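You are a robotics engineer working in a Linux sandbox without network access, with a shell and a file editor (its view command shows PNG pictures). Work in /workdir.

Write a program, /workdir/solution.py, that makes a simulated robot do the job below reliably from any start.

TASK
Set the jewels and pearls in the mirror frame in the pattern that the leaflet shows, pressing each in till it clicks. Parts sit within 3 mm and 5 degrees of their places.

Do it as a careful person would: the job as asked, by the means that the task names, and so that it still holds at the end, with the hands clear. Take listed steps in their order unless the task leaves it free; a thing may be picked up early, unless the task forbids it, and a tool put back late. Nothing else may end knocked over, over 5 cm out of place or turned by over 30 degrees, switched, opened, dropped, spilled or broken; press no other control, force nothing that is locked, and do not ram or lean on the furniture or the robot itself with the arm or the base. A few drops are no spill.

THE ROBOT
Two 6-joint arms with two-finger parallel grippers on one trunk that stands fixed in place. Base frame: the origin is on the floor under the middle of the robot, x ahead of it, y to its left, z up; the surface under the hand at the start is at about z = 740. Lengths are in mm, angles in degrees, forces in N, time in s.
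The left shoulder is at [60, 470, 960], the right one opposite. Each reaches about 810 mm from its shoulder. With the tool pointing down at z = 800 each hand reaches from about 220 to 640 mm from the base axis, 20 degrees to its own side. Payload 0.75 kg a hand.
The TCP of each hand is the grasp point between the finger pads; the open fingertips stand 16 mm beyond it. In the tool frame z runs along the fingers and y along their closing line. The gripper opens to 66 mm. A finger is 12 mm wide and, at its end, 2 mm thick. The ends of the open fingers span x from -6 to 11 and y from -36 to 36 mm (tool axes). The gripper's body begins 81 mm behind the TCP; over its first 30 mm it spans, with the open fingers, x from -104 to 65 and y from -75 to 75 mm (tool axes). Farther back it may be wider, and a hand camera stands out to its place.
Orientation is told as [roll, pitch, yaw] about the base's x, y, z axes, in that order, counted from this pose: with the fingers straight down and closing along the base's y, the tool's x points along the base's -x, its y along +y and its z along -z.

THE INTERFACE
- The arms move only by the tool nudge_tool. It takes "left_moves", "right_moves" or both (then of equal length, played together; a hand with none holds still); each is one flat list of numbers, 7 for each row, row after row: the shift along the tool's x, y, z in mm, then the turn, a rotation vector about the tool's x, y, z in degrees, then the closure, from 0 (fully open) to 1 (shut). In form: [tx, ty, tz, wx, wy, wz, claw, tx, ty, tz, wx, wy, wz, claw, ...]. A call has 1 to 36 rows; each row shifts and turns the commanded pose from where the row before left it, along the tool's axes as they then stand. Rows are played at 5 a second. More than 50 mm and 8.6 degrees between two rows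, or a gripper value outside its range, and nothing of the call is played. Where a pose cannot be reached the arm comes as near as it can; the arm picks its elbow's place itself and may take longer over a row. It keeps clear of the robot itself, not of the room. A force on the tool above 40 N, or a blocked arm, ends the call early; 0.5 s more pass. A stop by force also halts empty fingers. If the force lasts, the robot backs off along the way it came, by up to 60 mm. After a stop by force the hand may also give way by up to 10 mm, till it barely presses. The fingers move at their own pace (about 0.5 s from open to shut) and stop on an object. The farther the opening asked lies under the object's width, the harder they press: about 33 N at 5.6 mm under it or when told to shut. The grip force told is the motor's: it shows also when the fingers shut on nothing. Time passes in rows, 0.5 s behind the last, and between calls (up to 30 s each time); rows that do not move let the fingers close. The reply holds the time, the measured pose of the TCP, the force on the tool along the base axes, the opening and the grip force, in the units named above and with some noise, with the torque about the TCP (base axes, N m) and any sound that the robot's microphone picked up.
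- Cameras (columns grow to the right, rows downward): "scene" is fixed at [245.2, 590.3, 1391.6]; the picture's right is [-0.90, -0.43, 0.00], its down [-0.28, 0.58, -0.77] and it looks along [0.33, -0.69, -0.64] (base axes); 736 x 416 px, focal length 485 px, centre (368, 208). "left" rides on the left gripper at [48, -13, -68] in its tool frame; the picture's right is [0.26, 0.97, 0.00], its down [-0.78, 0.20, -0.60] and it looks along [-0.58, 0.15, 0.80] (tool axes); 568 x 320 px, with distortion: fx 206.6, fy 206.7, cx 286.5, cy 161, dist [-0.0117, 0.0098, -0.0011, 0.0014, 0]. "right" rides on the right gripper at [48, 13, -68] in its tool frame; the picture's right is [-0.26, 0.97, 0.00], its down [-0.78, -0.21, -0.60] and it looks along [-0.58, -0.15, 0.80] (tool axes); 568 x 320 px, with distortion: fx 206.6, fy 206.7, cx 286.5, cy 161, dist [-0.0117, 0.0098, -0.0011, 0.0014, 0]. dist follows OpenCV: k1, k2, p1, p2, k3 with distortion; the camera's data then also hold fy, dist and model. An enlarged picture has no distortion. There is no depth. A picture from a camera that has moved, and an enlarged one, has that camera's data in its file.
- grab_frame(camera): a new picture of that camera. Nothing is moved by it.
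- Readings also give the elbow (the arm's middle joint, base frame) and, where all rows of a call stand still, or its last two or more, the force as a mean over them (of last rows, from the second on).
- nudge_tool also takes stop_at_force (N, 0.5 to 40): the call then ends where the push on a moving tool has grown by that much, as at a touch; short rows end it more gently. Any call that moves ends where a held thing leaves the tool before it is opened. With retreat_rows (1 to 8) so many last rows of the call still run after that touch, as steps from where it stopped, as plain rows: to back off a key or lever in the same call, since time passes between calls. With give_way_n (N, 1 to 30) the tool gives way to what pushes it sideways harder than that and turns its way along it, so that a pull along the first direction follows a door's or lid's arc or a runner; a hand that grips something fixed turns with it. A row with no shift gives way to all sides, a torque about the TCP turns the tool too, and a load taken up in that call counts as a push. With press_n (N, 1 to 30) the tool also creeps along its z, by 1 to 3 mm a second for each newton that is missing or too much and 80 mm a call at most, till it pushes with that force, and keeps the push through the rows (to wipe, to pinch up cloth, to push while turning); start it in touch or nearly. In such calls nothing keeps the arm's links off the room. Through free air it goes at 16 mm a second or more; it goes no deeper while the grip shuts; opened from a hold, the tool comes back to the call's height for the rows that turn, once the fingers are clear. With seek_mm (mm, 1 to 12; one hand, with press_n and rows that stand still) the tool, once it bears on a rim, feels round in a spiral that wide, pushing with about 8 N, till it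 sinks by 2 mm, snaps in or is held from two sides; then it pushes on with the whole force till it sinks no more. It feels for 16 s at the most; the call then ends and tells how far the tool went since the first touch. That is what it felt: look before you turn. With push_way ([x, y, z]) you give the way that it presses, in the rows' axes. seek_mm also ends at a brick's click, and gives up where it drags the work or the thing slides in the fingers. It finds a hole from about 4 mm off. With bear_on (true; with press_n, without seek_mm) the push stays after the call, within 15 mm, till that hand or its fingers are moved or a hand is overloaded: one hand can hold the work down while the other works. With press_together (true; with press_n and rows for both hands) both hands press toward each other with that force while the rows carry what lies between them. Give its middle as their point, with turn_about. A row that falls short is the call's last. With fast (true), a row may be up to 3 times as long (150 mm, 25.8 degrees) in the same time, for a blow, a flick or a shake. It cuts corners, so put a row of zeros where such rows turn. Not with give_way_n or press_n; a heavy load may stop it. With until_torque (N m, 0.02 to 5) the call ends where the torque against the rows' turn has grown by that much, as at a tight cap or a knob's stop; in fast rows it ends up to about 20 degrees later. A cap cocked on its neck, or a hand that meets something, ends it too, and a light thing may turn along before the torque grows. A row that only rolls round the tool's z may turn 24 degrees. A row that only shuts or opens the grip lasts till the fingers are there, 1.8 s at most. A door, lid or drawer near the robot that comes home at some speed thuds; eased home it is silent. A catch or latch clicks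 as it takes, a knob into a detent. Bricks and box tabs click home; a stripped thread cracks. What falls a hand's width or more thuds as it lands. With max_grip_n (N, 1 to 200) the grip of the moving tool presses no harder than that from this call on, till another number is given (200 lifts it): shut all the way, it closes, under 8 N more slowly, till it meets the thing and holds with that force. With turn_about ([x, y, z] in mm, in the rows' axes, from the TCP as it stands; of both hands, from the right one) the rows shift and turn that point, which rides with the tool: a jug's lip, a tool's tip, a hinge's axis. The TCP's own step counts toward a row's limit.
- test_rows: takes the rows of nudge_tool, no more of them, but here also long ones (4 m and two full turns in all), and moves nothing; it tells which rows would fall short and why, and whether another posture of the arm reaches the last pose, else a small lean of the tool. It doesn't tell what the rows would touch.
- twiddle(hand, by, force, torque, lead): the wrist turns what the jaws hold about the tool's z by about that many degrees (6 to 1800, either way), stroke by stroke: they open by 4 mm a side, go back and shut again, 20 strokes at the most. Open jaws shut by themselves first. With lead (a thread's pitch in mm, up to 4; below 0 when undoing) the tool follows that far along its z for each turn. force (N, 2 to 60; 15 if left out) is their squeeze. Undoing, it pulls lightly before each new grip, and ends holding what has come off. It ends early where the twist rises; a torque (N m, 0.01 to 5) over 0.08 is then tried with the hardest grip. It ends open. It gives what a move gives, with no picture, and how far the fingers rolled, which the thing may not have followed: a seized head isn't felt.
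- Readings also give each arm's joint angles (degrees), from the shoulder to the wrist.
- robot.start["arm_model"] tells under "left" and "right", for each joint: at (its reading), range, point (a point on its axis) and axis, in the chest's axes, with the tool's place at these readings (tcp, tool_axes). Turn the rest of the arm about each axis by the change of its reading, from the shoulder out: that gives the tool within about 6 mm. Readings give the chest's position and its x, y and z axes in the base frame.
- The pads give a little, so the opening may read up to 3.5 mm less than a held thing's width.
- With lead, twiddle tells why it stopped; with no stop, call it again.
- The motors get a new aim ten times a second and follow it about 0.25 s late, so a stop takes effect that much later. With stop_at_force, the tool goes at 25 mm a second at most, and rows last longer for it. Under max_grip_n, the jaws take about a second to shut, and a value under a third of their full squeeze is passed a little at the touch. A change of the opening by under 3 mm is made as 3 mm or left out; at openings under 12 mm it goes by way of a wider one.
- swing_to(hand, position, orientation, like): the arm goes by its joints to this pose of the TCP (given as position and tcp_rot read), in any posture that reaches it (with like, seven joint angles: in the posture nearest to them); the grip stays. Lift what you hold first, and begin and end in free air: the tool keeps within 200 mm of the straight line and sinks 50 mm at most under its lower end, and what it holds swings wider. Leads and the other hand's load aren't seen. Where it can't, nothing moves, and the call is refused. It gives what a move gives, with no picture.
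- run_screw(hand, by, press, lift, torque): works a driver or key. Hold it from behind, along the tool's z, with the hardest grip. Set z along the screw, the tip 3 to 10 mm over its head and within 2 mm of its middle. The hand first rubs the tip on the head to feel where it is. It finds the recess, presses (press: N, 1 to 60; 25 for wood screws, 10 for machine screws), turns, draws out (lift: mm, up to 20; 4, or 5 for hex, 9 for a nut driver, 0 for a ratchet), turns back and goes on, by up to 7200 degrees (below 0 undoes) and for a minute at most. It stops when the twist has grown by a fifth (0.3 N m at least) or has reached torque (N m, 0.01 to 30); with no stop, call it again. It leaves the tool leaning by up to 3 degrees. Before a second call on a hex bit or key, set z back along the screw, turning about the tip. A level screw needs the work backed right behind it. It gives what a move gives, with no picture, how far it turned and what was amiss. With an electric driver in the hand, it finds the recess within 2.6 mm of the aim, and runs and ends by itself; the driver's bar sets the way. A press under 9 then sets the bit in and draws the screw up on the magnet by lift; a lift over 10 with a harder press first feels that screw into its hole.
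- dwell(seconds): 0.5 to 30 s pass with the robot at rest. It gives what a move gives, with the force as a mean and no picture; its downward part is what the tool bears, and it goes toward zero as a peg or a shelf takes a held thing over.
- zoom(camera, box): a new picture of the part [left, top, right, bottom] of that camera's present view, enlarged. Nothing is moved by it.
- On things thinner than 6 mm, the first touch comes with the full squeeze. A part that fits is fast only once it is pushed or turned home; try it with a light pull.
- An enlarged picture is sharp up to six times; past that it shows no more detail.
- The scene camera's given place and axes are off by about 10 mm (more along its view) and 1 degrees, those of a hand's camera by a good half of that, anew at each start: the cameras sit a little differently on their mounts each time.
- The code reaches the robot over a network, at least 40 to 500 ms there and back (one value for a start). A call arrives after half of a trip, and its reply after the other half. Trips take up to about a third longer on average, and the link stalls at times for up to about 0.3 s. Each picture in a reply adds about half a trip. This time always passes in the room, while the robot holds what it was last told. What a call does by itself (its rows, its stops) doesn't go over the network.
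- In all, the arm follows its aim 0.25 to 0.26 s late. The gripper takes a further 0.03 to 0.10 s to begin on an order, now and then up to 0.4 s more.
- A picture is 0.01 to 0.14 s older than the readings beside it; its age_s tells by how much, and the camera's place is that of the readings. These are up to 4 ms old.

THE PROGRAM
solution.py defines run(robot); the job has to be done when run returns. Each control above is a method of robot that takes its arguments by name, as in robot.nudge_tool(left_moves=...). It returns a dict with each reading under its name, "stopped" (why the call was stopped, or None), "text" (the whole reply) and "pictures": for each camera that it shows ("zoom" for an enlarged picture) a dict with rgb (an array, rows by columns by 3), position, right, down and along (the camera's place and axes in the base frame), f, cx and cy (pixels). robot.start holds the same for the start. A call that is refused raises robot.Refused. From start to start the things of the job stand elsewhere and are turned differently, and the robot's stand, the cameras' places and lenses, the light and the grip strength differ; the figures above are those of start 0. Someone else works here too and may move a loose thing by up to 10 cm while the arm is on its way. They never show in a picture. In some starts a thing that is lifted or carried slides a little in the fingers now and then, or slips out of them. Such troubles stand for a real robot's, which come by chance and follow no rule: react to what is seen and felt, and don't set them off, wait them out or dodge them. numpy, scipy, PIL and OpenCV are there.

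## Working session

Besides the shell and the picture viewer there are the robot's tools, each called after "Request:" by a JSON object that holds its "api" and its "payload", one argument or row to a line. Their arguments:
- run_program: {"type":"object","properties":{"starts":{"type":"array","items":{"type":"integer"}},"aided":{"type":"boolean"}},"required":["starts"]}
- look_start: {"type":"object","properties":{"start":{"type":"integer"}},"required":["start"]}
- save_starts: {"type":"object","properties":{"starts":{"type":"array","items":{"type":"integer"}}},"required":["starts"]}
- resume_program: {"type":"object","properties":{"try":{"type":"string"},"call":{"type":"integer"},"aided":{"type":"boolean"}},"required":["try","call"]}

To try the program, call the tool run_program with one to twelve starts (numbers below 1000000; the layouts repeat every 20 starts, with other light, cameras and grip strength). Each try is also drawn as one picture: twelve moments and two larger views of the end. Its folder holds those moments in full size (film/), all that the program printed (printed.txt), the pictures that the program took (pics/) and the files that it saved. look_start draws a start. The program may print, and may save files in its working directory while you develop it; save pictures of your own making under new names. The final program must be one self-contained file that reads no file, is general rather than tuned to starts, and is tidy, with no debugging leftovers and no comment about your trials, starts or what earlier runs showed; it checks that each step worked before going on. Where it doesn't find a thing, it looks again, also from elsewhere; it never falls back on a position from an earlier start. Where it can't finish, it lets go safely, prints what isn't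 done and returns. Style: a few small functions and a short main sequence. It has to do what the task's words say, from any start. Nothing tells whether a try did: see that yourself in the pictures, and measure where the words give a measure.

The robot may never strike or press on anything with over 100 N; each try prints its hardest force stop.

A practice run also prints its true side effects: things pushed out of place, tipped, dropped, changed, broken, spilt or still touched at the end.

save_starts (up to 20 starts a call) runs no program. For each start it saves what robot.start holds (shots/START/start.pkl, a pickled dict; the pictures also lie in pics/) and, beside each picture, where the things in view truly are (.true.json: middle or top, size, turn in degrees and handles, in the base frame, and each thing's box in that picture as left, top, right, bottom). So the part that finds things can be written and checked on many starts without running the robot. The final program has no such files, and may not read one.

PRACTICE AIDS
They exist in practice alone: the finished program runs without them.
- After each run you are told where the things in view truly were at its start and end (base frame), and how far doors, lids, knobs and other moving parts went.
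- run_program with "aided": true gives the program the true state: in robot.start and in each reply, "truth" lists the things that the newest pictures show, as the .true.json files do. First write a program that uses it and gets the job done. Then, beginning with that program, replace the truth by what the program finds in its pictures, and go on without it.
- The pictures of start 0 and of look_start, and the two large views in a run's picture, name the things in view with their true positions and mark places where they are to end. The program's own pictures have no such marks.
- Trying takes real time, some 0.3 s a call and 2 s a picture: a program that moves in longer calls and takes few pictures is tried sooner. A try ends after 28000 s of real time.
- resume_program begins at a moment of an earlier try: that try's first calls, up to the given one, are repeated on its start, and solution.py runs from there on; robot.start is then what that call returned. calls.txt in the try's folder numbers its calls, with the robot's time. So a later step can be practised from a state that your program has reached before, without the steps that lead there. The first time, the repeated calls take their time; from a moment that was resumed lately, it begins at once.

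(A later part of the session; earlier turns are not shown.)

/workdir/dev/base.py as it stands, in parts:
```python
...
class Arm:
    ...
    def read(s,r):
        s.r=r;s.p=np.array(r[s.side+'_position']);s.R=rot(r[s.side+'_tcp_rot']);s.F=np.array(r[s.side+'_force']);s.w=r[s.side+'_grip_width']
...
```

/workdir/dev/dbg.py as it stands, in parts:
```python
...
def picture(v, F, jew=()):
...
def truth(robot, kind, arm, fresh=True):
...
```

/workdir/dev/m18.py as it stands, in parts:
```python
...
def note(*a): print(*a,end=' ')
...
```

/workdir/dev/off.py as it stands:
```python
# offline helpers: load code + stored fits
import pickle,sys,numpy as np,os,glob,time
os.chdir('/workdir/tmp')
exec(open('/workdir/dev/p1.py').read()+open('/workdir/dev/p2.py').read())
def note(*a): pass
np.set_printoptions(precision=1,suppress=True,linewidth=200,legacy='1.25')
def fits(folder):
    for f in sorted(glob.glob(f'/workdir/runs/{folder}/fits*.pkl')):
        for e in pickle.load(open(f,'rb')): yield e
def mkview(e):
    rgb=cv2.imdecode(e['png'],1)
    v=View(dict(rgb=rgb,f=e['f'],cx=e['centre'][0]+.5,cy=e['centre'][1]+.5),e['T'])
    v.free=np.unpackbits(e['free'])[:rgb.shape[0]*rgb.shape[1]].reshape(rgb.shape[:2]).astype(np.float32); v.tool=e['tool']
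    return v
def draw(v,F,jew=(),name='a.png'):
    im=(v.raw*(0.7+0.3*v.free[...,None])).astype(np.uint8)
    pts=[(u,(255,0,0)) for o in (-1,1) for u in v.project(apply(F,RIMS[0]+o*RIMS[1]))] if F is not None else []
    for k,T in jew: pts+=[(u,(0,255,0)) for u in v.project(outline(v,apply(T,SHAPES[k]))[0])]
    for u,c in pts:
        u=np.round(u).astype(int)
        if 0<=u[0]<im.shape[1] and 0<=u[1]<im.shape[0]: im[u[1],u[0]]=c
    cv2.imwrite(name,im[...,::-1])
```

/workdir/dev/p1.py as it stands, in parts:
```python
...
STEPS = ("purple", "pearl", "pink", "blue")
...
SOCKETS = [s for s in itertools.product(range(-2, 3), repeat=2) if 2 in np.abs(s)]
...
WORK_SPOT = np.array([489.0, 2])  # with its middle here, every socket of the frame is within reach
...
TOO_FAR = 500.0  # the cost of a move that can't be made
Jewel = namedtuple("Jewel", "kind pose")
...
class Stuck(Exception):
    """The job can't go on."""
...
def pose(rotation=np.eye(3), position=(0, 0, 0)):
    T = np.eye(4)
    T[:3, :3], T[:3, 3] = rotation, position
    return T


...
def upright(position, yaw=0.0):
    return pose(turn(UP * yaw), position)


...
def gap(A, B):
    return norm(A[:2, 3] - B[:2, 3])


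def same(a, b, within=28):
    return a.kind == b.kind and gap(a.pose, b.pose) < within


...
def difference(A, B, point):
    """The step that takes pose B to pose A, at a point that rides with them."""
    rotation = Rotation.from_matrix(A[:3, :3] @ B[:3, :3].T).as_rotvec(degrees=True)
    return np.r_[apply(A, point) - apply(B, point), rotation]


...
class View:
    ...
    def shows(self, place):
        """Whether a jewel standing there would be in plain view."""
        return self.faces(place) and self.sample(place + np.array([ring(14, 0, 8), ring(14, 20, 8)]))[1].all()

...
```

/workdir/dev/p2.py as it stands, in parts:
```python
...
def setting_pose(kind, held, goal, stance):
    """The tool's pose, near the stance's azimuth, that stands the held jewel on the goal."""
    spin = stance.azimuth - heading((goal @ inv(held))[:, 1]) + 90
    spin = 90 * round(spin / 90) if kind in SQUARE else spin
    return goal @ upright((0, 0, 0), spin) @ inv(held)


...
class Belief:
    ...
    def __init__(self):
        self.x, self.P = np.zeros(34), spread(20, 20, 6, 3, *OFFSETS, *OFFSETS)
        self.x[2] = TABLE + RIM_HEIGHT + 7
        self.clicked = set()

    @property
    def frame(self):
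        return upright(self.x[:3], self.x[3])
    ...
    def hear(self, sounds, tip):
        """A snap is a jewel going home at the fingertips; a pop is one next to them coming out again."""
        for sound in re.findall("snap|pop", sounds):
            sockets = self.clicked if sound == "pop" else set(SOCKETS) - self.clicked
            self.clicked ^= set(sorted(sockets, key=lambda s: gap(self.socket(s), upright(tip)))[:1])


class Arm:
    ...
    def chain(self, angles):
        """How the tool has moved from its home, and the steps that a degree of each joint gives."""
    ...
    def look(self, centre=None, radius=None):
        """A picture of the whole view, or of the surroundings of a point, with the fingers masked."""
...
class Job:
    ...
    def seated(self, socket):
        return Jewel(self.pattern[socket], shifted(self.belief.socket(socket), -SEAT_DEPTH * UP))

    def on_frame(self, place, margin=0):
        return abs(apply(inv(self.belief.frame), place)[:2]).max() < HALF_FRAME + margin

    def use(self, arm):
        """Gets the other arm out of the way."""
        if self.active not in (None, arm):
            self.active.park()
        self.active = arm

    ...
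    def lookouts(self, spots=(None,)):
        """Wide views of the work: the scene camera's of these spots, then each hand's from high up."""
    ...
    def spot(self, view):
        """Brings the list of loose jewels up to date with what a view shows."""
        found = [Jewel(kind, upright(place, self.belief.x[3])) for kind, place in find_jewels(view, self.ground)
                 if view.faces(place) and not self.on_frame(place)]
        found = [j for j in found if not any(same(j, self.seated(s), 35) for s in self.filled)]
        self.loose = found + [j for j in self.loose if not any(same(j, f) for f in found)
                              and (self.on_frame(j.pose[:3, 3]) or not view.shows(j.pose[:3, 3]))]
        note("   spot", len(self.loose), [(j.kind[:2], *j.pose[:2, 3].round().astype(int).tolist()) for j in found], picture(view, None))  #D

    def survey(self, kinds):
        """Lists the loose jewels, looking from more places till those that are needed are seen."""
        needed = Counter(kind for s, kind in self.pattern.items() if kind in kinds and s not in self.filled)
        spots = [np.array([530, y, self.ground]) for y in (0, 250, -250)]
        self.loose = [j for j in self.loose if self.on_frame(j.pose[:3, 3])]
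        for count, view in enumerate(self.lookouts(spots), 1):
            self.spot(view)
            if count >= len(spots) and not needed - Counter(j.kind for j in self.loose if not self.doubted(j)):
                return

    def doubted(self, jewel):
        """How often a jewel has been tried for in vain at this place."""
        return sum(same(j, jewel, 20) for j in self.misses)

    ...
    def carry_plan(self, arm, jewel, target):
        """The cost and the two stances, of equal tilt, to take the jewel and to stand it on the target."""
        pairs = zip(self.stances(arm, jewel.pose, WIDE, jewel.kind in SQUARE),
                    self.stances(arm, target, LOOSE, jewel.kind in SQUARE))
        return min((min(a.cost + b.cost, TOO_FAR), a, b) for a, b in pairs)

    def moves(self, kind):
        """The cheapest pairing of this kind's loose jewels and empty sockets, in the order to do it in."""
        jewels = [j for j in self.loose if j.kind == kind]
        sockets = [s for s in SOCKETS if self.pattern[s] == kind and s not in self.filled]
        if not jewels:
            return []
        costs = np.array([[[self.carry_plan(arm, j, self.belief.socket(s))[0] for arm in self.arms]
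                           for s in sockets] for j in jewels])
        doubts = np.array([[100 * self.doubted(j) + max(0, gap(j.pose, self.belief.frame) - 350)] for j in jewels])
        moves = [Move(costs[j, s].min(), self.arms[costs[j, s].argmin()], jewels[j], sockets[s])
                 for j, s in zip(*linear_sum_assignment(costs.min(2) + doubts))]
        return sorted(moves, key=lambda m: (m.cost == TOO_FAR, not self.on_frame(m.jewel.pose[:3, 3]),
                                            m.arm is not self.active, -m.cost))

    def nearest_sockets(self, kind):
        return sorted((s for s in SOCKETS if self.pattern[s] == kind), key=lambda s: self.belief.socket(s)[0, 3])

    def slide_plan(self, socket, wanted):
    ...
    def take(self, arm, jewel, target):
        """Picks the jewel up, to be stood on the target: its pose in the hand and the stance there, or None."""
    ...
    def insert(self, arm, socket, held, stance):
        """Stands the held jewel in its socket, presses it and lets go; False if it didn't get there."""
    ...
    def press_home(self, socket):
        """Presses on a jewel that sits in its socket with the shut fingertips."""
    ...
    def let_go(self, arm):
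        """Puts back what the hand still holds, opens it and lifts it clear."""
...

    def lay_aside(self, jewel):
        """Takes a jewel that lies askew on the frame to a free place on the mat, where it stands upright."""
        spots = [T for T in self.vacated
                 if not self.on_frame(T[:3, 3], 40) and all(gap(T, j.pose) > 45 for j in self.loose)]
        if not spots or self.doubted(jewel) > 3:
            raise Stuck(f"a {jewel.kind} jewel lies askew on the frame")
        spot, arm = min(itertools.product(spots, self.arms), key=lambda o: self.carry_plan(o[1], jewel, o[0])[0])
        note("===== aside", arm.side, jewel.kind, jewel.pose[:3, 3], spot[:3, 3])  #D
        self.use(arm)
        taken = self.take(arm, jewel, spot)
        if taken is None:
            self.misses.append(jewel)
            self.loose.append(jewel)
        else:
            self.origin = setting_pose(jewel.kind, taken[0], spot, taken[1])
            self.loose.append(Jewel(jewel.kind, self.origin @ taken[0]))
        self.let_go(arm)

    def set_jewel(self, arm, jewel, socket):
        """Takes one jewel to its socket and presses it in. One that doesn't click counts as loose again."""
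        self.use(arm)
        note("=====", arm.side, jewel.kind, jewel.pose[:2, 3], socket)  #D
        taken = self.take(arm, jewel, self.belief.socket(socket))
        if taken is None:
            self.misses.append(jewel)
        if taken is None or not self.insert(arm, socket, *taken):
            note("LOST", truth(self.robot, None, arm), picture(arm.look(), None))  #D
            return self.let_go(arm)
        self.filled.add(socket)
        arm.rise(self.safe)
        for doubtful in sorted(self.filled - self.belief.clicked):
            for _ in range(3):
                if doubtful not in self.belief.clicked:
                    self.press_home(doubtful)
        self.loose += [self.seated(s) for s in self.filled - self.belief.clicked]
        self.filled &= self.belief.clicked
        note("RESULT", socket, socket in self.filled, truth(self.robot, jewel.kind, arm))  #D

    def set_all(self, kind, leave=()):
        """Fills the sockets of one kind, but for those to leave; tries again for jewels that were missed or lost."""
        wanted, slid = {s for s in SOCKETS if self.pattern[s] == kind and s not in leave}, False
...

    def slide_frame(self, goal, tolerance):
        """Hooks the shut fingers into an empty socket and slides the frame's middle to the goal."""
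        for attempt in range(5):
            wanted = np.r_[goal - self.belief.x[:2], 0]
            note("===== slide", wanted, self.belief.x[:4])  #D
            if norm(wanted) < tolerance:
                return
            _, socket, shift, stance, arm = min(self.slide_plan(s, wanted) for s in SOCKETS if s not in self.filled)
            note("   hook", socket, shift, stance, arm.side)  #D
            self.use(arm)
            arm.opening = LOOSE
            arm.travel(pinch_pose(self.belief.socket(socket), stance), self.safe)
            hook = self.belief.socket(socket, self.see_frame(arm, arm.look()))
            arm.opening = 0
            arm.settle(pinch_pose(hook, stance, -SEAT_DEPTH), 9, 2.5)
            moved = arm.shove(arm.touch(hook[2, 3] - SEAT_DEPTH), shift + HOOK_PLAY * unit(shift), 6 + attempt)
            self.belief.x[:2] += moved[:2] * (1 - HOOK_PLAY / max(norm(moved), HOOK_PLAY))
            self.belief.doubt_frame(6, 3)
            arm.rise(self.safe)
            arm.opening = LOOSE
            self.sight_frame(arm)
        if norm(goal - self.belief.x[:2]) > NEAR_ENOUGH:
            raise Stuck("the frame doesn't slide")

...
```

```bash
cd /workdir && sed -n 1,260p dev/p1.py
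```

```text
"""Sets the jewels and pearls in the mirror frame in the pattern that the leaflet shows.

The scene camera reads the leaflet and finds the frame and the loose jewels. The frame is drawn
within easy reach; each jewel is taken, aimed and pressed under the eye of a hand camera till it
snaps; then the frame is pushed back. Poses are 4 x 4 matrices in the base frame; a step is a
shift (mm) followed by a rotation vector (degrees).
"""
import itertools
import re
from collections import Counter, namedtuple
from contextlib import suppress

import cv2
import numpy as np
from numpy.linalg import inv, norm
from scipy.ndimage import gaussian_filter1d, maximum_filter1d
from scipy.optimize import linear_sum_assignment
from scipy.spatial.transform import Rotation

# The kit. The frame's origin is its middle, level with the rims; its x points to the crest.
STEPS = ("purple", "pearl", "pink", "blue")
SQUARE = ("purple",)
SOCKETS = [s for s in itertools.product(range(-2, 3), repeat=2) if 2 in np.abs(s)]
PITCH, HALF_FRAME, RIM_HEIGHT, SEAT_DEPTH = 40.0, 100.0, 14.0, 3.5
ROUND_RIM, SQUARE_RIM, HALF_RIM = 14.65, 14.1, 1.0
HUES = {"pink": 26, "purple": 57, "blue": 152}  # directions in the plane of log(R/G), log(B/G)
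YAWS = {"purple": (0, 22, -22, 45), "pearl": (0,), "pink": (0, 15), "blue": (0, 15)}  # worth trying in a fit

# The robot.
TIP = np.array([7.5, 0, 16])  # the fingertips' corner that is lowest when the tool leans out
DOWN = np.diag([-1.0, 1, -1])
UP = np.array([0.0, 0, 1])
TABLE = 740.0
SAG = 22.0  # by how much the tool may hang under its command
CREEP = 1.0  # by how much it creeps outward as it touches down
STIFFNESS = np.array([1100, 5500, 5000, 500, 800, 300])  # of the joints, N mm for each degree
FRICTION = np.array([0.1, 0.85, 0.5, 0.15, 0.15, 0.15])  # degrees by which each joint trails
OFFSETS = (0.7, 0.7, 0.7, 2.5, 2.5, 2.5, 0.5, 0.5, 0.5, 2, 2, 2, 0.6, 0.6, 0.6)  # see Arm.predict

# The way of working.
WORK_SPOT = np.array([489.0, 2])  # with its middle here, every socket of the frame is within reach
TILTS = np.arange(0, 38, 2)  # how far the tool may lean out
GRIP_HEIGHT = 6.5  # of the fingertips over a jewel's foot
CARRY_HEIGHT = 30.0  # of the fingertips over the rims
OPEN, WIDE, LOOSE = 66.0, 46.0, 33.0  # openings: the full one, to go round a jewel, to let it go
HOOK_PLAY = 9.0  # of shut fingertips in a socket
NEAR_ENOUGH = 30.0  # for the frame to count as being where it should be
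TOO_FAR = 500.0  # the cost of a move that can't be made

Jewel = namedtuple("Jewel", "kind pose")
Fit = namedtuple("Fit", "support pose step information")
Stance = namedtuple("Stance", "cost azimuth tilt")
Move = namedtuple("Move", "cost arm jewel socket")
Contact = namedtuple("Contact", "command z")


class Stuck(Exception):
    """The job can't go on."""


# ---------------------------------------------------------------- geometry

def pose(rotation=np.eye(3), position=(0, 0, 0)):
    T = np.eye(4)
    T[:3, :3], T[:3, 3] = rotation, position
    return T


def turn(vector):
    return Rotation.from_rotvec(vector, degrees=True).as_matrix()


def upright(position, yaw=0.0):
    return pose(turn(UP * yaw), position)


def heading(vector):
    return np.degrees(np.arctan2(vector[1], vector[0]))


def lean(T):
    return np.degrees(np.arccos(np.clip(T[2, 2], -1, 1)))


def gap(A, B):
    return norm(A[:2, 3] - B[:2, 3])


def same(a, b, within=28):
    return a.kind == b.kind and gap(a.pose, b.pose) < within


def apply(T, points):
    return np.asarray(points, float) @ T[:3, :3].T + T[:3, 3]


def unit(v):
    return v / norm(v, axis=-1, keepdims=True)


def shifted(T, shift):
    return pose(T[:3, :3], T[:3, 3] + shift)


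def stepped(T, step, pivot):
    R = turn(step[3:])
    return pose(R, pivot - R @ pivot + step[:3]) @ T


def nudged(tool, step):
    return stepped(tool, step, apply(tool, TIP))


def difference(A, B, point):
    """The step that takes pose B to pose A, at a point that rides with them."""
    rotation = Rotation.from_matrix(A[:3, :3] @ B[:3, :3].T).as_rotvec(degrees=True)
    return np.r_[apply(A, point) - apply(B, point), rotation]


def spread(*deviations):
    return np.diag(np.square(deviations))


def ring(radius, z, count, phase=0):
    a = np.radians(phase + np.arange(count) * 360 / count)
    return np.stack([radius * np.cos(a), radius * np.sin(a), np.full(count, z)], -1)


def jewel_shape(kind):
    """Corner points of a jewel that stands on the origin."""
    if kind in SQUARE:
        return np.array([[sx * a * half, sy * b * half, z]
                         for half, z in ((11.5, 0), (11.5, 12.5), (9.3, 16.2), (6, 19))
                         for a, b in ((1, 0.852), (0.852, 1)) for sx in (-1, 1) for sy in (-1, 1)])
    if kind == "pearl":
        dome = [ring(12 * np.cos(a) ** 1.21, 11.7 + 9.3 * np.sin(a) ** 1.21, 36)
                for a in np.radians(np.arange(0, 90, 9))]
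        return np.vstack([ring(12, 0, 36)] + dome)
    return np.vstack([ring(12.1, 0, 12), ring(12.1, 12.1, 12), ring(9.5, 16.6, 12, 15), ring(5.7, 19, 12)])


def rim_shape():
    """Points along the middle of the sockets' rims, and their outward directions."""
    points, normals, around = [], [], ring(1, 0, 36)
    for i, j in SOCKETS:
        centre = np.array([i, j, 0]) * PITCH
        if abs(i) == abs(j):
            for n, along in itertools.product(around[::9], np.linspace(-11, 11, 9)):
                points.append(centre + SQUARE_RIM * n + along * np.cross(n, UP))
                normals.append(n)
        else:
            points += list(centre + ROUND_RIM * around)
            normals += list(around)
    return np.array(points), np.array(normals)


def finger_shape(sign, opening, backs, thick=0.17):
    """Corner points of a finger in the tool frame, at these distances behind its end."""
    return np.array([[2.5 + a * (5.6 + 0.3 * b), sign * (opening / 2 + y), 16.6 - b]
                     for b in backs for a in (-1, 1) for y in (-0.6, 1.9 + thick * b)])


SHAPES = {kind: jewel_shape(kind) for kind in STEPS}
RIMS = rim_shape()


# ---------------------------------------------------------------- pictures

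def camera_pose(picture):
    u, _, v = np.linalg.svd(np.array([picture["right"], picture["down"], picture["along"]], float).T)
    return pose(u @ v, picture["position"])


class View:
    """A picture with its camera's pose and a mask of what is not hidden in it."""

    def __init__(self, picture, T=None):
        self.rgb = cv2.GaussianBlur(picture["rgb"].astype(np.float32), (0, 0), 0.8)
        self.raw = picture["rgb"]  #D
        self.f, self.centre = picture["f"], np.array([picture["cx"], picture["cy"]]) - 0.5
        self.T = camera_pose(picture) if T is None else T
        self.eye = self.T[:3, 3]
        self.free = np.ones(self.rgb.shape[:2], np.float32)

    def project(self, points):
        c = apply(inv(self.T), points)
        return self.centre + self.f * c[..., :2] / np.maximum(c[..., 2:], 1e-3)

    def sample(self, points):
        """The colours seen at a 2-d array of points, and whether each is in plain view."""
        uv = np.clip(self.project(points), -1e4, 1e4).astype(np.float32)
        rgb, free = (cv2.remap(image, uv[..., 0], uv[..., 1], cv2.INTER_LINEAR) for image in (self.rgb, self.free))
        return rgb, free > 0.99

    def faces(self, place):
        """Whether the camera looks down on the place steeply enough to tell where it is."""
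        return norm(place[:2] - self.eye[:2]) < 2.7 * (self.eye[2] - place[2])

    def shows(self, place):
        """Whether a jewel standing there would be in plain view."""
        return self.faces(place) and self.sample(place + np.array([ring(14, 0, 8), ring(14, 20, 8)]))[1].all()

    def hide(self, points):
        points = points[apply(inv(self.T), points)[:, 2] > 5]
        if len(points) > 2:
            cv2.fillConvexPoly(self.free, cv2.convexHull(np.round(self.project(points)).astype(np.int32)), 0)

    def from_above(self, z, cell):
        """The reachable part of the plane at height z as a map: its points, colours and mask."""
        x, y = np.mgrid[250:800:cell, -550:550:cell]
        points = np.stack([x, y, np.full_like(x, z)], -1)
        rgb, free = self.sample(points)
        return points, balanced(rgb, rgb[free]), free


def chroma(rgb):
    log = np.log(rgb + 12)
    return log[..., [0, 2]] - log[..., 1:2]


def balanced(rgb, surroundings):
    """Takes out the colour cast, given surroundings that are mostly grey."""
    cast = np.clip(np.median(chroma(surroundings.reshape(-1, 3)), axis=0), -0.25, 0.25)
    return (rgb + 12) * np.exp([-cast[0], 0, -cast[1]]).astype(np.float32) - 11


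def likeness(rgb, kind, strict=3.0):
    """How much each colour looks like gold, like white or like a coloured jewel, from 0 to 1."""
    c = chroma(rgb)
    if kind == "gold":
        return np.clip((-c[..., 1] - 0.22) / 0.2, 0, 1)
    if kind == "pearl":
        return np.clip((0.3 - norm(c, axis=-1)) / 0.1, 0, 1)
    along, across = np.moveaxis(c @ turn(UP * HUES[kind])[:2, :2], -1, 0)
    return np.clip((along - strict * abs(across) - 0.05) / 0.2, 0, 1)


def disc(size):
    return cv2.getStructuringElement(cv2.MORPH_ELLIPSE, (size, size))


def blobs(mask, least, most):
    """Middles (column, row) and boxes' sizes of the patches with an area in this range."""
    _, _, stats, middles = cv2.connectedComponentsWithStats(mask.astype(np.uint8))
    keep = [k for k in range(1, len(stats)) if least <= stats[k, 4] <= most]
    return middles[keep], stats[keep, 2:4]


def find_frame(view, z):
    """The rough pose of the frame: the best match of a gold border with a crest, or None."""
    cell = 2.5
    points, rgb, free = view.from_above(z, cell)
    gold = ((likeness(rgb, "gold") - 0.4) * free).astype(np.float32)
    grid = np.stack(np.mgrid[-165:165.1:cell, -165:165.1:cell], -1)
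    best = (0.2, None)
    for yaw in range(0, 360, 4):
        x, y = np.moveaxis(grid @ turn(UP * yaw)[:2, :2], -1, 0)
        out = np.maximum(abs(x), abs(y))
        plate = (out > 60) & (out < HALF_FRAME) | (x > HALF_FRAME) & (np.hypot(x - 88, y) < 42)
        template = np.where(plate, 1.0, -1.0 * ((out > HALF_FRAME) & (out < 132)))
```

```bash
cd /workdir && sed -n 260,500p dev/p1.py; cat dev/dbg.py; cat dev/sum.py; cat dev/blk.sh; cat dev/m21.py
```

```text
        template = np.where(plate, 1.0, -1.0 * ((out > HALF_FRAME) & (out < 132)))
        match = cv2.filter2D(gold, -1, template / plate.sum(), borderType=cv2.BORDER_CONSTANT)
        if match.max() > best[0]:
            best = (match.max(), upright(points.reshape(-1, 3)[match.argmax()], yaw))
    note("   find_frame", best[0])  #D
    return best[1]


def find_jewels(view, z):
    """Kinds and rough places of the jewel-sized patches on the plane at height z."""
    points, rgb, free = view.from_above(z + 11, 1.0)
    light = np.clip(rgb.mean(-1), 0, 255).astype(np.uint8)
    found = []
    for kind in STEPS:
        mask = (likeness(rgb, kind) > 0.5) & free
        if kind == "pearl":
            mask &= light > 1.35 * cv2.morphologyEx(light, cv2.MORPH_OPEN, disc(37)) + 10
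        mask = cv2.morphologyEx(mask.astype(np.uint8), cv2.MORPH_CLOSE, disc(3))
        for (column, row), size in zip(*blobs(cv2.morphologyEx(mask, cv2.MORPH_OPEN, disc(11)), 200, 1400)):
            around = np.round(ring(size.max() / 2 + 9, 0, 24)[:, :2] + [row, column]).astype(int)
            around = light[tuple(np.clip(around, 0, np.array(light.shape) - 1).T)]
            alone = np.percentile(around, 90) < 0.7 * light[int(row), int(column)]
            if size.min() > 14 and size.max() < 70 and (alone or kind != "pearl"):
                found.append((kind, points[0, 0] + [row, column, -11]))
    return found


def colourful_spots(view):
    """The picture's places (column, row) where gold and all the jewels' colours lie close together."""
    rgb = balanced(view.rgb, view.rgb[view.rgb.mean(-1) > np.percentile(view.rgb.mean(-1), 85)])
    mix = np.prod([cv2.GaussianBlur(likeness(rgb, kind, 1.0), (0, 0), 10) for kind in ("gold", *HUES)], 0)
    mix *= cv2.GaussianBlur(rgb.mean(-1), (0, 0), 20) ** 6
    rows, columns = np.nonzero((mix == cv2.dilate(mix, disc(41))) & (mix > 0))
    return np.stack([columns, rows], -1)[np.argsort(-mix[rows, columns])[:3]]


def read_pattern(view):
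    """Finds the leaflet's drawing of the full frame by its purple corners: {socket: kind}, or None."""
    rgb = balanced(view.rgb, view.rgb[view.rgb.mean(-1) > np.percentile(view.rgb.mean(-1), 70)])
    maps = {kind: cv2.blur(likeness(rgb, kind), (3, 3)) for kind in STEPS + ("gold",)}
    corners = blobs(maps["purple"] > 0.5, 8, 2500)[0]
    best = (0.0, None)
    for a, b, d in itertools.permutations(corners, 3):
        (bx, by), (dx, dy) = b - a, d - a
        sides = sorted([np.hypot(bx, by), np.hypot(dx, dy)])
        if sides[1] > 2.5 * sides[0] or bx * dy - by * dx < 0.5 * sides[0] * sides[1]:
            continue
        gaps = norm(corners - (b + d - a), axis=1)
        if gaps.min() < 0.25 * sides[0]:
            H = cv2.getPerspectiveTransform(np.float32([[2, 2], [2, -2], [-2, -2], [-2, 2]]),
                                            np.float32([a, b, corners[gaps.argmin()], d]))
            best = max(best, rate_drawing(maps, H), key=lambda rated: rated[0])
    note("   pattern", best[0])  #D
    return best[1]


def rate_drawing(maps, H):
    """How well the grid H covers a full frame with its crest ahead, and the pattern that it shows."""
    def at(kind, spots):
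        uv = cv2.perspectiveTransform(np.float32([spots]), H)
        return cv2.remap(maps[kind], uv[..., 0], uv[..., 1], cv2.INTER_LINEAR)[0]

    votes = np.array([at(kind, SOCKETS) for kind in STEPS])
    beyond = np.array([[x, y] for x in (2.65, 2.8, 2.95) for y in (-0.4, 0, 0.4)])
    crest = [at("gold", beyond @ turn(UP * yaw)[:2, :2]).mean() for yaw in (0, 90, 180, 270)]
    border = at("gold", [[s * 2.35, t] for s in (-1, 1) for t in (-1.5, -0.5, 0.5, 1.5)]).mean()
    if votes.max(0).min() < 0.4 or border < 0.4 or crest[0] < max(crest[1:]) + 0.15:
        return 0.0, None
    return votes.max(0).mean() + border + crest[0], {s: STEPS[k] for s, k in zip(SOCKETS, votes.argmax(0))}


def find_mount(view, opening):
    """The camera's true pose in the tool frame, from the open fingertips against a light ground."""
    x, y = np.mgrid[30:-10:-0.1, -55:55:0.1]
    rgb, free = view.sample(np.stack([x, y, np.full_like(x, TIP[2])], -1))
    grey = rgb.mean(-1)
    dark = free & (grey < 0.55 * np.median(grey[free & (abs(y) < 15)]))
    corners, offsets = [], np.arange(-9.5, 10) / 10
    for sign in (-1, 1):
        count, labels, stats, _ = cv2.connectedComponentsWithStats((dark & (y * sign > 12)).astype(np.uint8))
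        if count < 2:
            return None
        inward = np.where(labels == 1 + stats[1:, 4].argmax(), x - 0.5 * sign * y, -np.inf)
        i, j = np.unravel_index(inward.argmax(), x.shape)
        if not 10 <= i < len(x) - 60 or abs(y[i, j]) > 50:
            return None
        across = np.diff(grey[i + 10:i + 60, j - 10:j + 11].mean(0)) ** 2
        along = np.diff(grey[i - 10:i + 11, j + sign * 8 - 2:j + sign * 8 + 3].mean(1)) ** 2
        corners.append([x[i, j] - along @ offsets / along.sum(), y[i, j] + across @ offsets / across.sum(), TIP[2]])
    a, b = np.array(corners) - view.eye
    twist, scale = 90 - heading(b - a), opening / norm(b - a)
    if abs(twist) > 5 or abs(scale - 1) > 0.2:
        return None
    return pose(turn(UP * twist) @ view.T[:3, :3], TIP - turn(UP * twist) @ (a + b) / 2 * scale)


# ---------------------------------------------------------------- fitting shapes to edges

def align(scores, offsets, J, noise, cov, centre, blur, tries):
    """The step that lays model points on their edges.

    scores[p, k] tells how much of an edge lies offsets[k] from point p; J turns a step into the
    points' offsets; centre and cov describe the step's prior. Several first guesses are refined
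    from coarse to fine. Gives the best step, the trust in each point and the information gained.
    """
    prior, rows, cell = inv(cov), np.arange(len(J)), offsets[1] - offsets[0]
    steps = np.random.default_rng(0).standard_normal((tries, 6)) @ np.linalg.cholesky(cov).T + centre
    steps[0] = 0
    JJ = (J[:, :, None] * J[:, None]).reshape(len(J), 36)
    for width in np.geomspace(blur, cell, 6):
        kernel = np.exp(-0.5 * ((offsets[:, None] - offsets) / width) ** 2)
        mass = scores @ kernel
        mean, trust = (scores * offsets) @ kernel / (mass + 1e-9), mass / (mass + 0.6)
        trust[:, [0, -1]] = 0
        for _ in range(4):
            at = np.clip(np.round((steps @ J.T - offsets[0]) / cell).astype(int), 0, len(offsets) - 1)
            weight = trust[rows, at] / (width ** 2 + noise ** 2) / 3
            H = (weight @ JJ).reshape(-1, 6, 6) + prior
            steps = np.linalg.solve(H, ((weight * mean[rows, at]) @ J + prior @ centre)[..., None])[..., 0]
    best = (trust[rows, at].sum(1) - 0.5 * ((steps - centre) @ prior * (steps - centre)).sum(1)).argmax()
    return steps[best], trust[rows, at[best]], H[best] - prior


def refine(edges, guess, pivot, cov, rounds, total):
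    """Improves a step from the guess in rounds of (reach, blur, tries); edges(pose, reach) scores the picture."""
    for reach, blur, tries in rounds:
        points, normals, noise, offsets, scores = edges(stepped(guess, total, pivot), reach)
        if len(points) < 15:
            return Fit(0.0, guess, 0 * total, None)
        J = np.hstack([normals, np.radians(np.cross(points - pivot - total[:3], normals))])
        step, trust, information = align(scores, offsets, J, noise, cov, -total, blur, tries)
        total = total + step
    support = trust.sum() / max(len(trust), 28) - 0.015 * np.log1p(total @ inv(cov) @ total)
    return Fit(support, stepped(guess, total, pivot), total, information)


def fit(edges, guess, pivot, cov, rounds, scatter, count):
    """The best of many refinements: from the guess, from steps scattered round it, and from near the best."""
    jumps = np.random.default_rng(0).standard_normal((count, 6)) @ np.linalg.cholesky(cov + scatter).T
    best = refine(edges, guess, pivot, cov, rounds, np.zeros(6))
    for k, jump in enumerate(jumps):
        first = jump if k < count / 2 else best.step + 0.35 * jump
        best = max(best, refine(edges, guess, pivot, cov, rounds, first), key=lambda f: f.support)
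    return best


def profiles(view, points, normals, tangents, offsets, width):
    """Colours along a line through each point, and where these lines are in plain view."""
    lines = points[:, None] + offsets[:, None] * normals[:, None]
    samples = [view.sample(lines + side * tangents[:, None]) for side in (0, -width, width)]
    return np.mean([rgb for rgb, _ in samples], 0), samples[0][1]


def ahead(profile, cells):
    return np.roll(profile, -cells, 1)


def rim_edges(view, frame, reach):
    """Scores for a silver band between gold across each visible piece of the rims."""
    points, normals = apply(frame, RIMS[0]), RIMS[1] @ frame[:3, :3].T
    tangents = np.cross(normals, frame[:3, 2])
    uv = view.project(points)
    a, b = unit(view.project(points + 0.1 * tangents) - uv + 1e-9), view.project(points + 0.1 * normals) - uv
    sharpness = 10 * np.abs(a[:, 0] * b[:, 1] - a[:, 1] * b[:, 0])
    keep = (sharpness > 0.7) & view.sample(points[None])[1][0]
    points, normals, tangents, sharpness = points[keep], normals[keep], tangents[keep], sharpness[keep]
    if not keep.any():
        return points, None, None, None, None
    cell = 0.2
    offsets, half = np.arange(-reach - 2, reach + 2 + cell / 2, cell), round(HALF_RIM / cell)
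    rgb, free = profiles(view, points, normals, tangents, offsets, 0.5)
    log = np.log(gaussian_filter1d(rgb, 0.7, axis=1) + 15)
    gold = log[..., 0] - log[..., 2]
    more_gold, lighter = np.gradient(gold, cell, axis=1), np.gradient(log[..., 1], cell, axis=1)

    def peaks(slope):
        strength = (slope * np.hypot(0.5, 1.5 / sharpness)[:, None] / 0.12) ** 2
        return strength / (1 + strength) * (slope / (maximum_filter1d(slope, 7, axis=1) + 1e-6)) ** 3

    outer = ahead(peaks(np.hypot(2 * np.maximum(more_gold, 0), 0.5 * lighter)), half)
    inner = ahead(peaks(np.hypot(2 * np.maximum(-more_gold, 0), 0.7 * lighter)), -half)
    silver = np.clip((np.maximum(ahead(gold, 2 * half), ahead(gold, -2 * half)) - gold + 0.05) / 0.25, 0, 1)
    scores = silver * (0.25 * outer + 0.15 * inner + 0.6 * outer * inner) * (free & ahead(free, 2 * half))
    sight, within = unit(np.cross(points - view.eye, tangents)), abs(offsets) <= reach
    return points, sight / (sight * normals).sum(1)[:, None], 0.4 / sharpness, offsets[within], scores[:, within]


def fit_frame(view, guess, pivot, cov):
    rounds = ((9, 1.2, 60), (4, 1, 15), (2.5, 0.8, 1), (2.5, 0.4, 1))
    return fit(lambda T, reach: rim_edges(view, T, reach), guess, pivot, cov, rounds, spread(6, 6, 4, 1, 1, 1.5), 40)


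def outline(view, corners):
    """Points spread evenly along the silhouette of a convex body, and their outward directions."""
    hull = corners[cv2.convexHull(view.project(corners).astype(np.float32), returnPoints=False)[:, 0]]
    hull = np.vstack([hull, hull[:1]])
    way = np.r_[0, np.cumsum(norm(np.diff(view.project(hull), axis=0), axis=1))]
    marks = (np.arange(90) + 0.5) / 90 * way[-1]
    points = np.stack([np.interp(marks, way, hull[:, k]) for k in range(3)], -1)
    normals = unit(np.cross(points - view.eye, np.diff(hull, axis=0)[np.searchsorted(way, marks) - 1]))
    return points, normals * np.sign((normals * (points - corners.mean(0))).sum(1))[:, None]


def jewel_edges(view, kind, T, reach):
    """Scores for the border between a jewel of this kind and its background, all round it."""
    points, normals = outline(view, apply(T, SHAPES[kind]))
    keep = view.sample(points[None])[1][0]
    points, normals = points[keep], normals[keep]
    if not keep.any():
        return points, None, None, None, None
    cell, pixel = 0.1, norm(points.mean(0) - view.eye) / view.f
    offsets = np.arange(-reach - 1, reach + 1 + cell / 2, cell)
    k = int(np.clip(np.hypot(0.25, 2.5 * pixel) / cell, 3, 10))
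    rgb, free = profiles(view, points, normals, unit(np.cross(normals, points - view.eye)), offsets, 0.3)
    rgb = gaussian_filter1d(rgb, 1, axis=1)
    slope = np.gradient(np.log(rgb + 15), axis=1) * k
    jump = norm(slope - np.median([ahead(slope, -k), ahead(slope, k), 0 * slope], axis=0), axis=-1)
    edge = jump ** 2 / (jump ** 2 + 0.06 ** 2) * (jump / (maximum_filter1d(jump, 2 * k + 1, axis=1) + 1e-6)) ** 6
    if kind == "pearl":
        light, gold = np.log(rgb.mean(-1) + 12), chroma(rgb) @ [1, -1]
        contrast = np.maximum(ahead(light, -2 * k) - ahead(light, k), ahead(gold, k) - ahead(gold, -k))
        calm = 1 / (1 + (norm(ahead(slope, k + 1), axis=-1) / 0.06) ** 2)
        fitting = np.clip(0.4 + 3 * contrast, 0.3, 1) * (0.15 + 0.85 * calm)
    else:
        like = likeness(rgb, kind, 1.3)
        fitting = (0.1 + 0.9 * ahead(like, -k)) * (1 - 0.9 * ahead(like, k + 2))
    scores, within = edge * fitting * (ahead(free, k) & ahead(free, -k)), abs(offsets) <= reach
    return points, normals, np.full(len(points), 0.3 * pixel), offsets[within], scores[:, within]


def fit_jewel(view, kind, guess, cov, yaws=(0,)):
    reach = np.clip(1 + 2.2 * np.sqrt(cov[0, 0]), 3, 10)
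    rounds = ((reach, min(reach / 3, 2), 50), (1.5, 0.5, 1), (1, 0.25, 1), (1, 0.15, 1))
    fits = [fit(lambda T, r: jewel_edges(view, kind, T, r), guess @ upright((0, 0, 0), yaw),
                apply(guess, 9 * UP), cov, rounds, spread(2, 2, 2, 1, 1, 1), 12) for yaw in yaws]
    return max(fits, key=lambda f: f.support)


import pickle as _pk, traceback as _tb, sys as _sys
np.set_printoptions(precision=1, suppress=True, linewidth=250, legacy='1.25')
_OUT = open("out.txt", "w"); _LOG = []; _N = [0]; _T = [0.]; _LAST = [None]
def _fmt(x):
    if isinstance(x, Stance): return '(%.0f az%.0f t%d)' % x
    return '%.2f' % x if isinstance(x, (float, np.floating)) else str(x)
def note(*a): _OUT.write(" ".join(_fmt(x) for x in a) + "\n"); _OUT.flush()
def trace(arm, r):
    fr = _sys._getframe(2); tag = fr.f_code.co_name; _T[0] = r['time']
    extra = [l for l in r['text'].split('\n') if not l.startswith(('left_', 'right_', 'time', 'chest', 'left joints', 'right joints', 'stops so far'))]
    _LOG.append(dict(side=arm.side, cmd=arm.command, r={k: v for k, v in r.items() if k not in ('pictures', 'truth')}, tag=tag, true=arm.true))
    note('.' + tag, arm.side[0], '%.0f' % r['time'], 'tip', arm.tip, 'lag', difference(arm.read, arm.command, TIP), 'F', np.array(r[arm.side + '_force']), 'w', arm.width, *extra)
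def picture(v, F, jew=()):
    im = (v.raw * (0.7 + 0.3 * v.free[..., None])).astype(np.uint8)
    pts = [(u, (255, 0, 0)) for o in (-1, 1) for u in v.project(apply(F, RIMS[0] + o * RIMS[1]))] if F is not None else []
    for k, T in jew: pts += [(u, (0, 255, 0)) for u in v.project(outline(v, apply(T, SHAPES[k]))[0])]
    for u, c in pts:
        u = np.round(u).astype(int)
        if 0 <= u[0] < im.shape[1] and 0 <= u[1] < im.shape[0]: im[u[1], u[0]] = c
    _N[0] += 1; cv2.imwrite('d%03d.jpg' % _N[0], np.ascontiguousarray(im[..., ::-1]), [1, 92, cv2.IMWRITE_JPEG_SAMPLING_FACTOR, cv2.IMWRITE_JPEG_SAMPLING_FACTOR_444])
    return 'd%03d' % _N[0]
def truth(robot, kind, arm, fresh=True):
    if 'truth' not in robot.start: return ''
    if not fresh: r = _LAST[0]
    elif kind is None: r = robot.grab_frame(camera='scene')
    else: r = robot.grab_frame(camera=arm.side)
    T = r.get('truth') or []
    T = T['things'] if isinstance(T, dict) and 'things' in T else T
    if kind is not None: T = sorted([t for t in T if kind in t['name']], key=lambda t: norm(np.array(t['centre'][:2]) - arm.tip[:2]))[:1]
    return ' '.join('%s(%d,%d,%d y%d t%s)' % (t['name'].split()[1][:4], *t['centre'], t.get('yaw', 0), t.get('tilt')) for t in T)
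class _Robot:
    def __init__(s, r): s._r = r
    def __getattr__(s, k): return getattr(s._r, k)
    def zoom(s, **a): _LAST[0] = s._r.zoom(**a); return _LAST[0]
_fj, _ff = fit_jewel, fit_frame
def _keep(fn, name):
    def wrapped(view, *a):
        out = fn(view, *a)
        _FITS.append(dict(name=name, n=_N[0] + 1, png=cv2.imencode('.png', view.raw)[1], f=view.f, centre=view.centre, T=view.T, free=np.packbits(view.free > .5), args=a, out=tuple(out), tool=getattr(view, 'tool', None), truth=_LAST[0].get('truth') if _LAST[0] else None))
        return out
    return wrapped
_FITS = []
fit_jewel, fit_frame, find_jewels = _keep(_fj, 'jewel'), _keep(_ff, 'frame'), _keep(find_jewels, 'spot')
_run = run
def run(robot):
    try: _run(_Robot(robot))
    except Exception: note(_tb.format_exc()); print('CRASH')
    finally:
        _pk.dump(_LOG, open('log.pkl', 'wb'))
        for k in range(0, len(_FITS), 20): _pk.dump(_FITS[k:k + 20], open('fits%02d.pkl' % (k // 20), 'wb'))
import sys,glob,re,numpy as np
for d in sorted(glob.glob(f'/workdir/runs/{sys.argv[1]}_start*'),key=lambda s:int(s.split('start')[1])):
    L=open(d+'/out.txt').read().split('\n'); print('##',d.split('/')[-1]); cur='';t=0;line=[]
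    for l in L:
        if l.startswith('.'):
            t=l.split()[2]
            m=re.search(r'(stopped.{0,90}|heard: (?!snap).{0,30}|out of reach)',l)
            if m: line.append(f'[{l.split()[0]}@{t} {m.group(1)[-60:] if "stopped" in m.group(1) else m.group(1)}]')
        elif l.startswith('====='):
            if line: print(' ',' '.join(line)) if (any(x.startswith(('[','F','LOST','H','!')) for x in line[1:]) or 'slide' in line[0]) else None
            line=[f'{t}s '+l[6:70]]
        elif l.startswith('   pressed home'): line.append('H'+l.split()[2][0])
        elif l.startswith('   pressed'): line.append(l.split()[1][0]+(' '+' '.join(l.split()[2:]) if 'False' in l else ''))
        elif l.startswith('LOST'): line.append('LOST')
        elif l.startswith('!'): line.append(l[:100])
        elif l.startswith('END'): line.append('! '+l[:l.index(']',l.index(']')+1)+1])
        elif 'Error' in l or 'Stuck' in l: line.append('! '+l[:150])
    print(' ',' '.join(line))
#!/bin/bash
# blk.sh dir pattern nth lines [all]
f=/workdir/runs/$1/out.txt; n=$(grep -n -- "$2" $f | sed -n ${3}p | cut -d: -f1)
if [ "$5" = all ]; then tail -n +$n $f | head -$4; else tail -n +$n $f | grep -v '^\.' | head -$4; fi | cut -c1-${W:-190}
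exec(open('/workdir/dev/off.py').read())
R=[]
for run in sys.argv[1:]:
  for d in sorted(glob.glob('/workdir/runs/%s_start*'%run)):
    L=pickle.load(open(d+'/log.pkl','rb')); prev=None; t0=None
    for e in L:
        s=e['side']; r=e['r']; tip=apply(e['true'],TIP); sh=np.array([60,470 if s=='left' else -470,0]); out=(tip-sh)*[1,1,0]; dist=norm(out); out/=dist; lat=np.cross(UP,out)
        F=np.array(r[s+'_force']); M=np.array(r[s+'_moment'])
        if e['tag']=='touch': t0=tip
        if e['tag']=='push' and F[2]>12 and not r['stopped'] and t0 is not None and 'snap' not in str(r.get('heard')):
            R.append((dist,lean(e['true']@pose(DOWN)),r[s+'_grip_width'],F@out,F@lat,F[2],M@lat,(tip-t0)@out,(tip-t0)@lat,(tip-t0)[2]))
R=np.array(R)
for top in (0,1):
  for lo,hi in ((400,560),(560,610),(610,650),(650,680),(680,720)):
    for f0,f1 in ((12,18),(18,40)):
        S=R[(R[:,0]>=lo)&(R[:,0]<hi)&((R[:,2]<5)==top)&(R[:,5]>=f0)&(R[:,5]<f1)]
        if len(S)>3: print('top' if top else 'hand',lo,f0,len(S),'tilt %.0f Fr %.1f±%.1f Fl %.1f Fz %.1f M %.2f  moved out %.1f side %.1f z %.1f'%(S[:,1].mean(),S[:,3].mean(),S[:,3].std(),S[:,4].mean(),S[:,5].mean(),S[:,6].mean(),*S[:,7:].mean(0)))
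```

```bash
cd /workdir && cp dev/p2.py dev/p2_018.py && cp dev/p1.py dev/p1_018.py && grep -l 'heard.*pop' runs/01[3-8]_start*/out.txt; grep -h 'heard' runs/01[3-8]_start*/out.txt | grep -o 'heard.*' | sort | uniq -c | sort -rn | head; cat dev/off.py; grep -c '===== aside' runs/01[3-8]_start*/out.txt | grep -v ':0'; grep -c LOST runs/01[3-8]_start*/out.txt | grep -v ':0'
```

```text
runs/013_start13/out.txt
runs/013_start21/out.txt
runs/015_start102/out.txt
runs/018_start131/out.txt
    706 heard: snap
      5 heard: pop
      2 heard: snap stopped in row 4 (right hand): the force on the tool passed its limit at 40 N (the readings are from after the stop); the commanded pose is now the measured one
      1 heard: thud
      1 heard: snap stopped in row 4 (left hand): the force on the tool passed its limit at 40 N (the readings are from after the stop); the commanded pose is now the measured one
      1 heard: snap stopped in row 3 (right hand): the force on the tool passed its limit at 40 N (the readings are from after the stop); the commanded pose is now the measured one
      1 heard: snap stopped in row 2 (right hand): the force on the tool passed its limit at 40 N (the readings are from after the stop); the commanded pose is now the measured one
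      1 heard: pop stopped in row 4 (left hand): the force on the tool passed its limit at 40 N (the readings are from after the stop); the commanded pose is now the measured one
      1 heard: pop stopped in row 1 (right hand): the force on the tool passed its limit at 40 N (the readings are from after the stop); the commanded pose is now the measured one
# offline helpers: load code + stored fits
import pickle,sys,numpy as np,os,glob,time
os.chdir('/workdir/tmp')
exec(open('/workdir/dev/p1.py').read()+open('/workdir/dev/p2.py').read())
def note(*a): pass
np.set_printoptions(precision=1,suppress=True,linewidth=200,legacy='1.25')
def fits(folder):
    for f in sorted(glob.glob(f'/workdir/runs/{folder}/fits*.pkl')):
        for e in pickle.load(open(f,'rb')): yield e
def mkview(e):
    rgb=cv2.imdecode(e['png'],1)
    v=View(dict(rgb=rgb,f=e['f'],cx=e['centre'][0]+.5,cy=e['centre'][1]+.5),e['T'])
    v.free=np.unpackbits(e['free'])[:rgb.shape[0]*rgb.shape[1]].reshape(rgb.shape[:2]).astype(np.float32); v.tool=e['tool']
    return v
def draw(v,F,jew=(),name='a.png'):
    im=(v.raw*(0.7+0.3*v.free[...,None])).astype(np.uint8)
    pts=[(u,(255,0,0)) for o in (-1,1) for u in v.project(apply(F,RIMS[0]+o*RIMS[1]))] if F is not None else []
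    for k,T in jew: pts+=[(u,(0,255,0)) for u in v.project(outline(v,apply(T,SHAPES[k]))[0])]
    for u,c in pts:
        u=np.round(u).astype(int)
        if 0<=u[0]<im.shape[1] and 0<=u[1]<im.shape[0]: im[u[1],u[0]]=c
    cv2.imwrite(name,im[...,::-1])
runs/015_start109/out.txt:1
runs/016_start114/out.txt:1
runs/016_start120/out.txt:1
runs/018_start131/out.txt:2
runs/013_start14/out.txt:2
runs/013_start19/out.txt:1
runs/013_start22/out.txt:1
runs/015_start100/out.txt:1
runs/015_start104/out.txt:1
runs/015_start105/out.txt:1
runs/015_start106/out.txt:1
runs/015_start108/out.txt:1
runs/016_start101/out.txt:1
runs/016_start116/out.txt:1
runs/016_start117/out.txt:1
runs/016_start121/out.txt:10
runs/018_start121/out.txt:1
runs/018_start123/out.txt:1
runs/018_start125/out.txt:1
runs/018_start126/out.txt:1
runs/018_start129/out.txt:1
runs/018_start130/out.txt:1
runs/018_start131/out.txt:1
```

```bash
cd /workdir && python3 - <<'E'
import re
s=open('dev/p2.py').read()
def rep(a,b,n=1):
    global s
    assert s.count(a)==n,(a,s.count(a))
    s=s.replace(a,b)
rep('''        self.clicked = set()

    @property
    def frame(self):''','''        self.snapped, self.pops = set(), []

    @property
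    def clicked(self):
        return self.snapped.difference(*self.pops)

    @property
    def frame(self):''')
rep('''        """A snap is a jewel going home at the fingertips; a pop is one next to them coming out again."""
        for sound in re.findall("snap|pop", sounds):
            sockets = self.clicked if sound == "pop" else set(SOCKETS) - self.clicked
            self.clicked ^= set(sorted(sockets, key=lambda s: gap(self.socket(s), upright(tip)))[:1])
''','''        """A snap is the jewel at the fingertips going home; a pop is one of the nearest coming out again."""
        for sound in re.findall("snap|pop", sounds):
            nearest = sorted(SOCKETS, key=lambda s: gap(self.socket(s), upright(tip)))
            if sound == "snap":
                self.forget(nearest[0])
                self.snapped.add(nearest[0])
            elif self.snapped:
                self.pops.append([s for s in nearest if s in self.snapped][:3])

    def forget(self, socket):
        """Drops what was heard from a socket: its snap, and one of the pops that it may have made."""
        self.snapped.discard(socket)
        for pop in [pop for pop in self.pops if socket in pop][:1]:
            self.pops.remove(pop)
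''')
rep('''        self.loose = found + [j for j in self.loose if not any(same(j, f) for f in found)
                              and (self.on_frame(j.pose[:3, 3]) or not view.shows(j.pose[:3, 3]))]
''','''        self.loose = found + [j for j in self.loose
                              if not any(same(j, f) for f in found) and not view.shows(j.pose[:3, 3])]
''')
rep('''        needed = Counter(kind for s, kind in self.pattern.items() if kind in kinds and s not in self.filled)
        spots = [np.array([530, y, self.ground]) for y in (0, 250, -250)]
        self.loose = [j for j in self.loose if self.on_frame(j.pose[:3, 3])]
        for count, view in enumerate(self.lookouts(spots), 1):
            self.spot(view)
            if count >= len(spots) and not needed - Counter(j.kind for j in self.loose if not self.doubted(j)):
                return
''','''        spots, self.loose = [np.array([530, y, self.ground]) for y in (0, 250, -250)], []
        for count, view in enumerate(self.lookouts(spots), 1):
            self.spot(view)
            if count >= len(spots) and not any(map(self.lacking, kinds)):
                return

    def lacking(self, kind):
        """Whether fewer jewels of this kind are surely known than it has empty sockets."""
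        return sum(j.kind == kind and not self.doubted(j) for j in self.loose) < len(self.empty(kind))
''')
rep('''    def on_frame(self, place, margin=0):''','''    def empty(self, kind):
        return [s for s in SOCKETS if self.pattern[s] == kind and s not in self.filled]

    def on_frame(self, place, margin=0):''')
rep('''        jewels = [j for j in self.loose if j.kind == kind]
        sockets = [s for s in SOCKETS if self.pattern[s] == kind and s not in self.filled]
''','''        jewels, sockets = [j for j in self.loose if j.kind == kind], self.empty(kind)
''')
rep('''        return sorted(moves, key=lambda m: (m.cost == TOO_FAR, not self.on_frame(m.jewel.pose[:3, 3]),
                                            m.arm is not self.active, -m.cost))

    def nearest_sockets(self, kind):
        return sorted((s for s in SOCKETS if self.pattern[s] == kind), key=lambda s: self.belief.socket(s)[0, 3])
''','''        return sorted(moves, key=lambda m: (m.cost == TOO_FAR, m.arm is not self.active, -m.cost))
''')
a=s.index('    def lay_aside'); b=s.index('    def slide_frame')
s=s[:a]+'''    def lay_aside(self, jewel):
        """Takes a jewel that lies askew on the frame to a free place on the mat, where it stands upright."""
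        spots = [T for T in self.vacated
                 if not self.on_frame(T[:3, 3], 40) and all(gap(T, j.pose) > 45 for j in self.loose)]
        if not spots:
            raise Stuck(f"a {jewel.kind} jewel lies askew on the frame")
        spot, arm = min(itertools.product(spots, self.arms), key=lambda o: self.carry_plan(o[1], jewel, o[0])[0])
        note("===== aside", arm.side, jewel.kind, jewel.pose[:3, 3], spot[:3, 3])  #D
        self.use(arm)
        for _ in range(3):
            taken = self.take(arm, jewel, spot)
            if taken:
                self.origin = setting_pose(jewel.kind, taken[0], spot, taken[1])
            if self.let_go(arm):
                return self.loose.append(Jewel(jewel.kind, spot))

    def secure(self):
        """Presses home what hasn't clicked or has popped out again, and lays aside what won't go home."""
        tries = Counter()
        while self.filled - self.belief.clicked:
            suspects = [s for s in itertools.chain(*self.belief.pops, self.filled - self.belief.clicked)
                        if s in self.filled]
            socket = min(suspects, key=tries.get)
            tries[socket] += 1
            if tries[socket] <= 3:
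                self.press_home(socket)
            else:
                self.filled.remove(socket)
                self.belief.forget(socket)
                self.lay_aside(self.seated(socket))

    def set_jewel(self, arm, jewel, socket):
        """Takes one jewel to its socket and presses it in."""
        self.use(arm)
        note("=====", arm.side, jewel.kind, jewel.pose[:2, 3], socket)  #D
        taken = self.take(arm, jewel, self.belief.socket(socket))
        if taken is None:
            self.misses.append(jewel)
        if taken and self.insert(arm, socket, *taken):
            self.filled.add(socket)
        else:
            note("LOST", truth(self.robot, None, arm), picture(arm.look(), None))  #D
            self.let_go(arm)
        self.secure()
        note("RESULT", socket, socket in self.filled, truth(self.robot, jewel.kind, arm))  #D

    def set_jewels(self, leave=()):
        """Fills the sockets kind by kind, but for those to leave; tries again for jewels that were missed or lost."""
        tries, slid = Counter(), False
        while kind := next((k for k in STEPS if set(self.empty(k)) - set(leave)), None):
            tries[kind] += 1
            if tries[kind] > 14:
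                raise Stuck(f"not every {kind} jewel could be set")
            if self.lacking(kind):
                self.survey([kind])
            moves = [move for move in self.moves(kind) if move.socket not in leave]
            if moves and moves[-1].cost == TOO_FAR and not slid:
                self.slide_frame(WORK_SPOT, 5)
                slid = True
            elif moves and moves[0].cost < TOO_FAR:
                self.set_jewel(*moves[0][1:])
            else:
                self.loose = [j for j in self.loose if j.kind != kind]

'''+s[b:]
open('dev/p2.py','w').write(s)
E
grep -n 'def insert' -A26 dev/p2.py | head -5
```

```text
623:    def insert(self, arm, socket, held, stance):
624-        """Stands the held jewel in its socket, presses it and lets go; False if it didn't get there."""
625-        kind = self.pattern[socket]
626-        arm.travel(setting_pose(kind, held, self.belief.socket(socket), stance), self.safe, 25)
627-        for _ in range(3):
```

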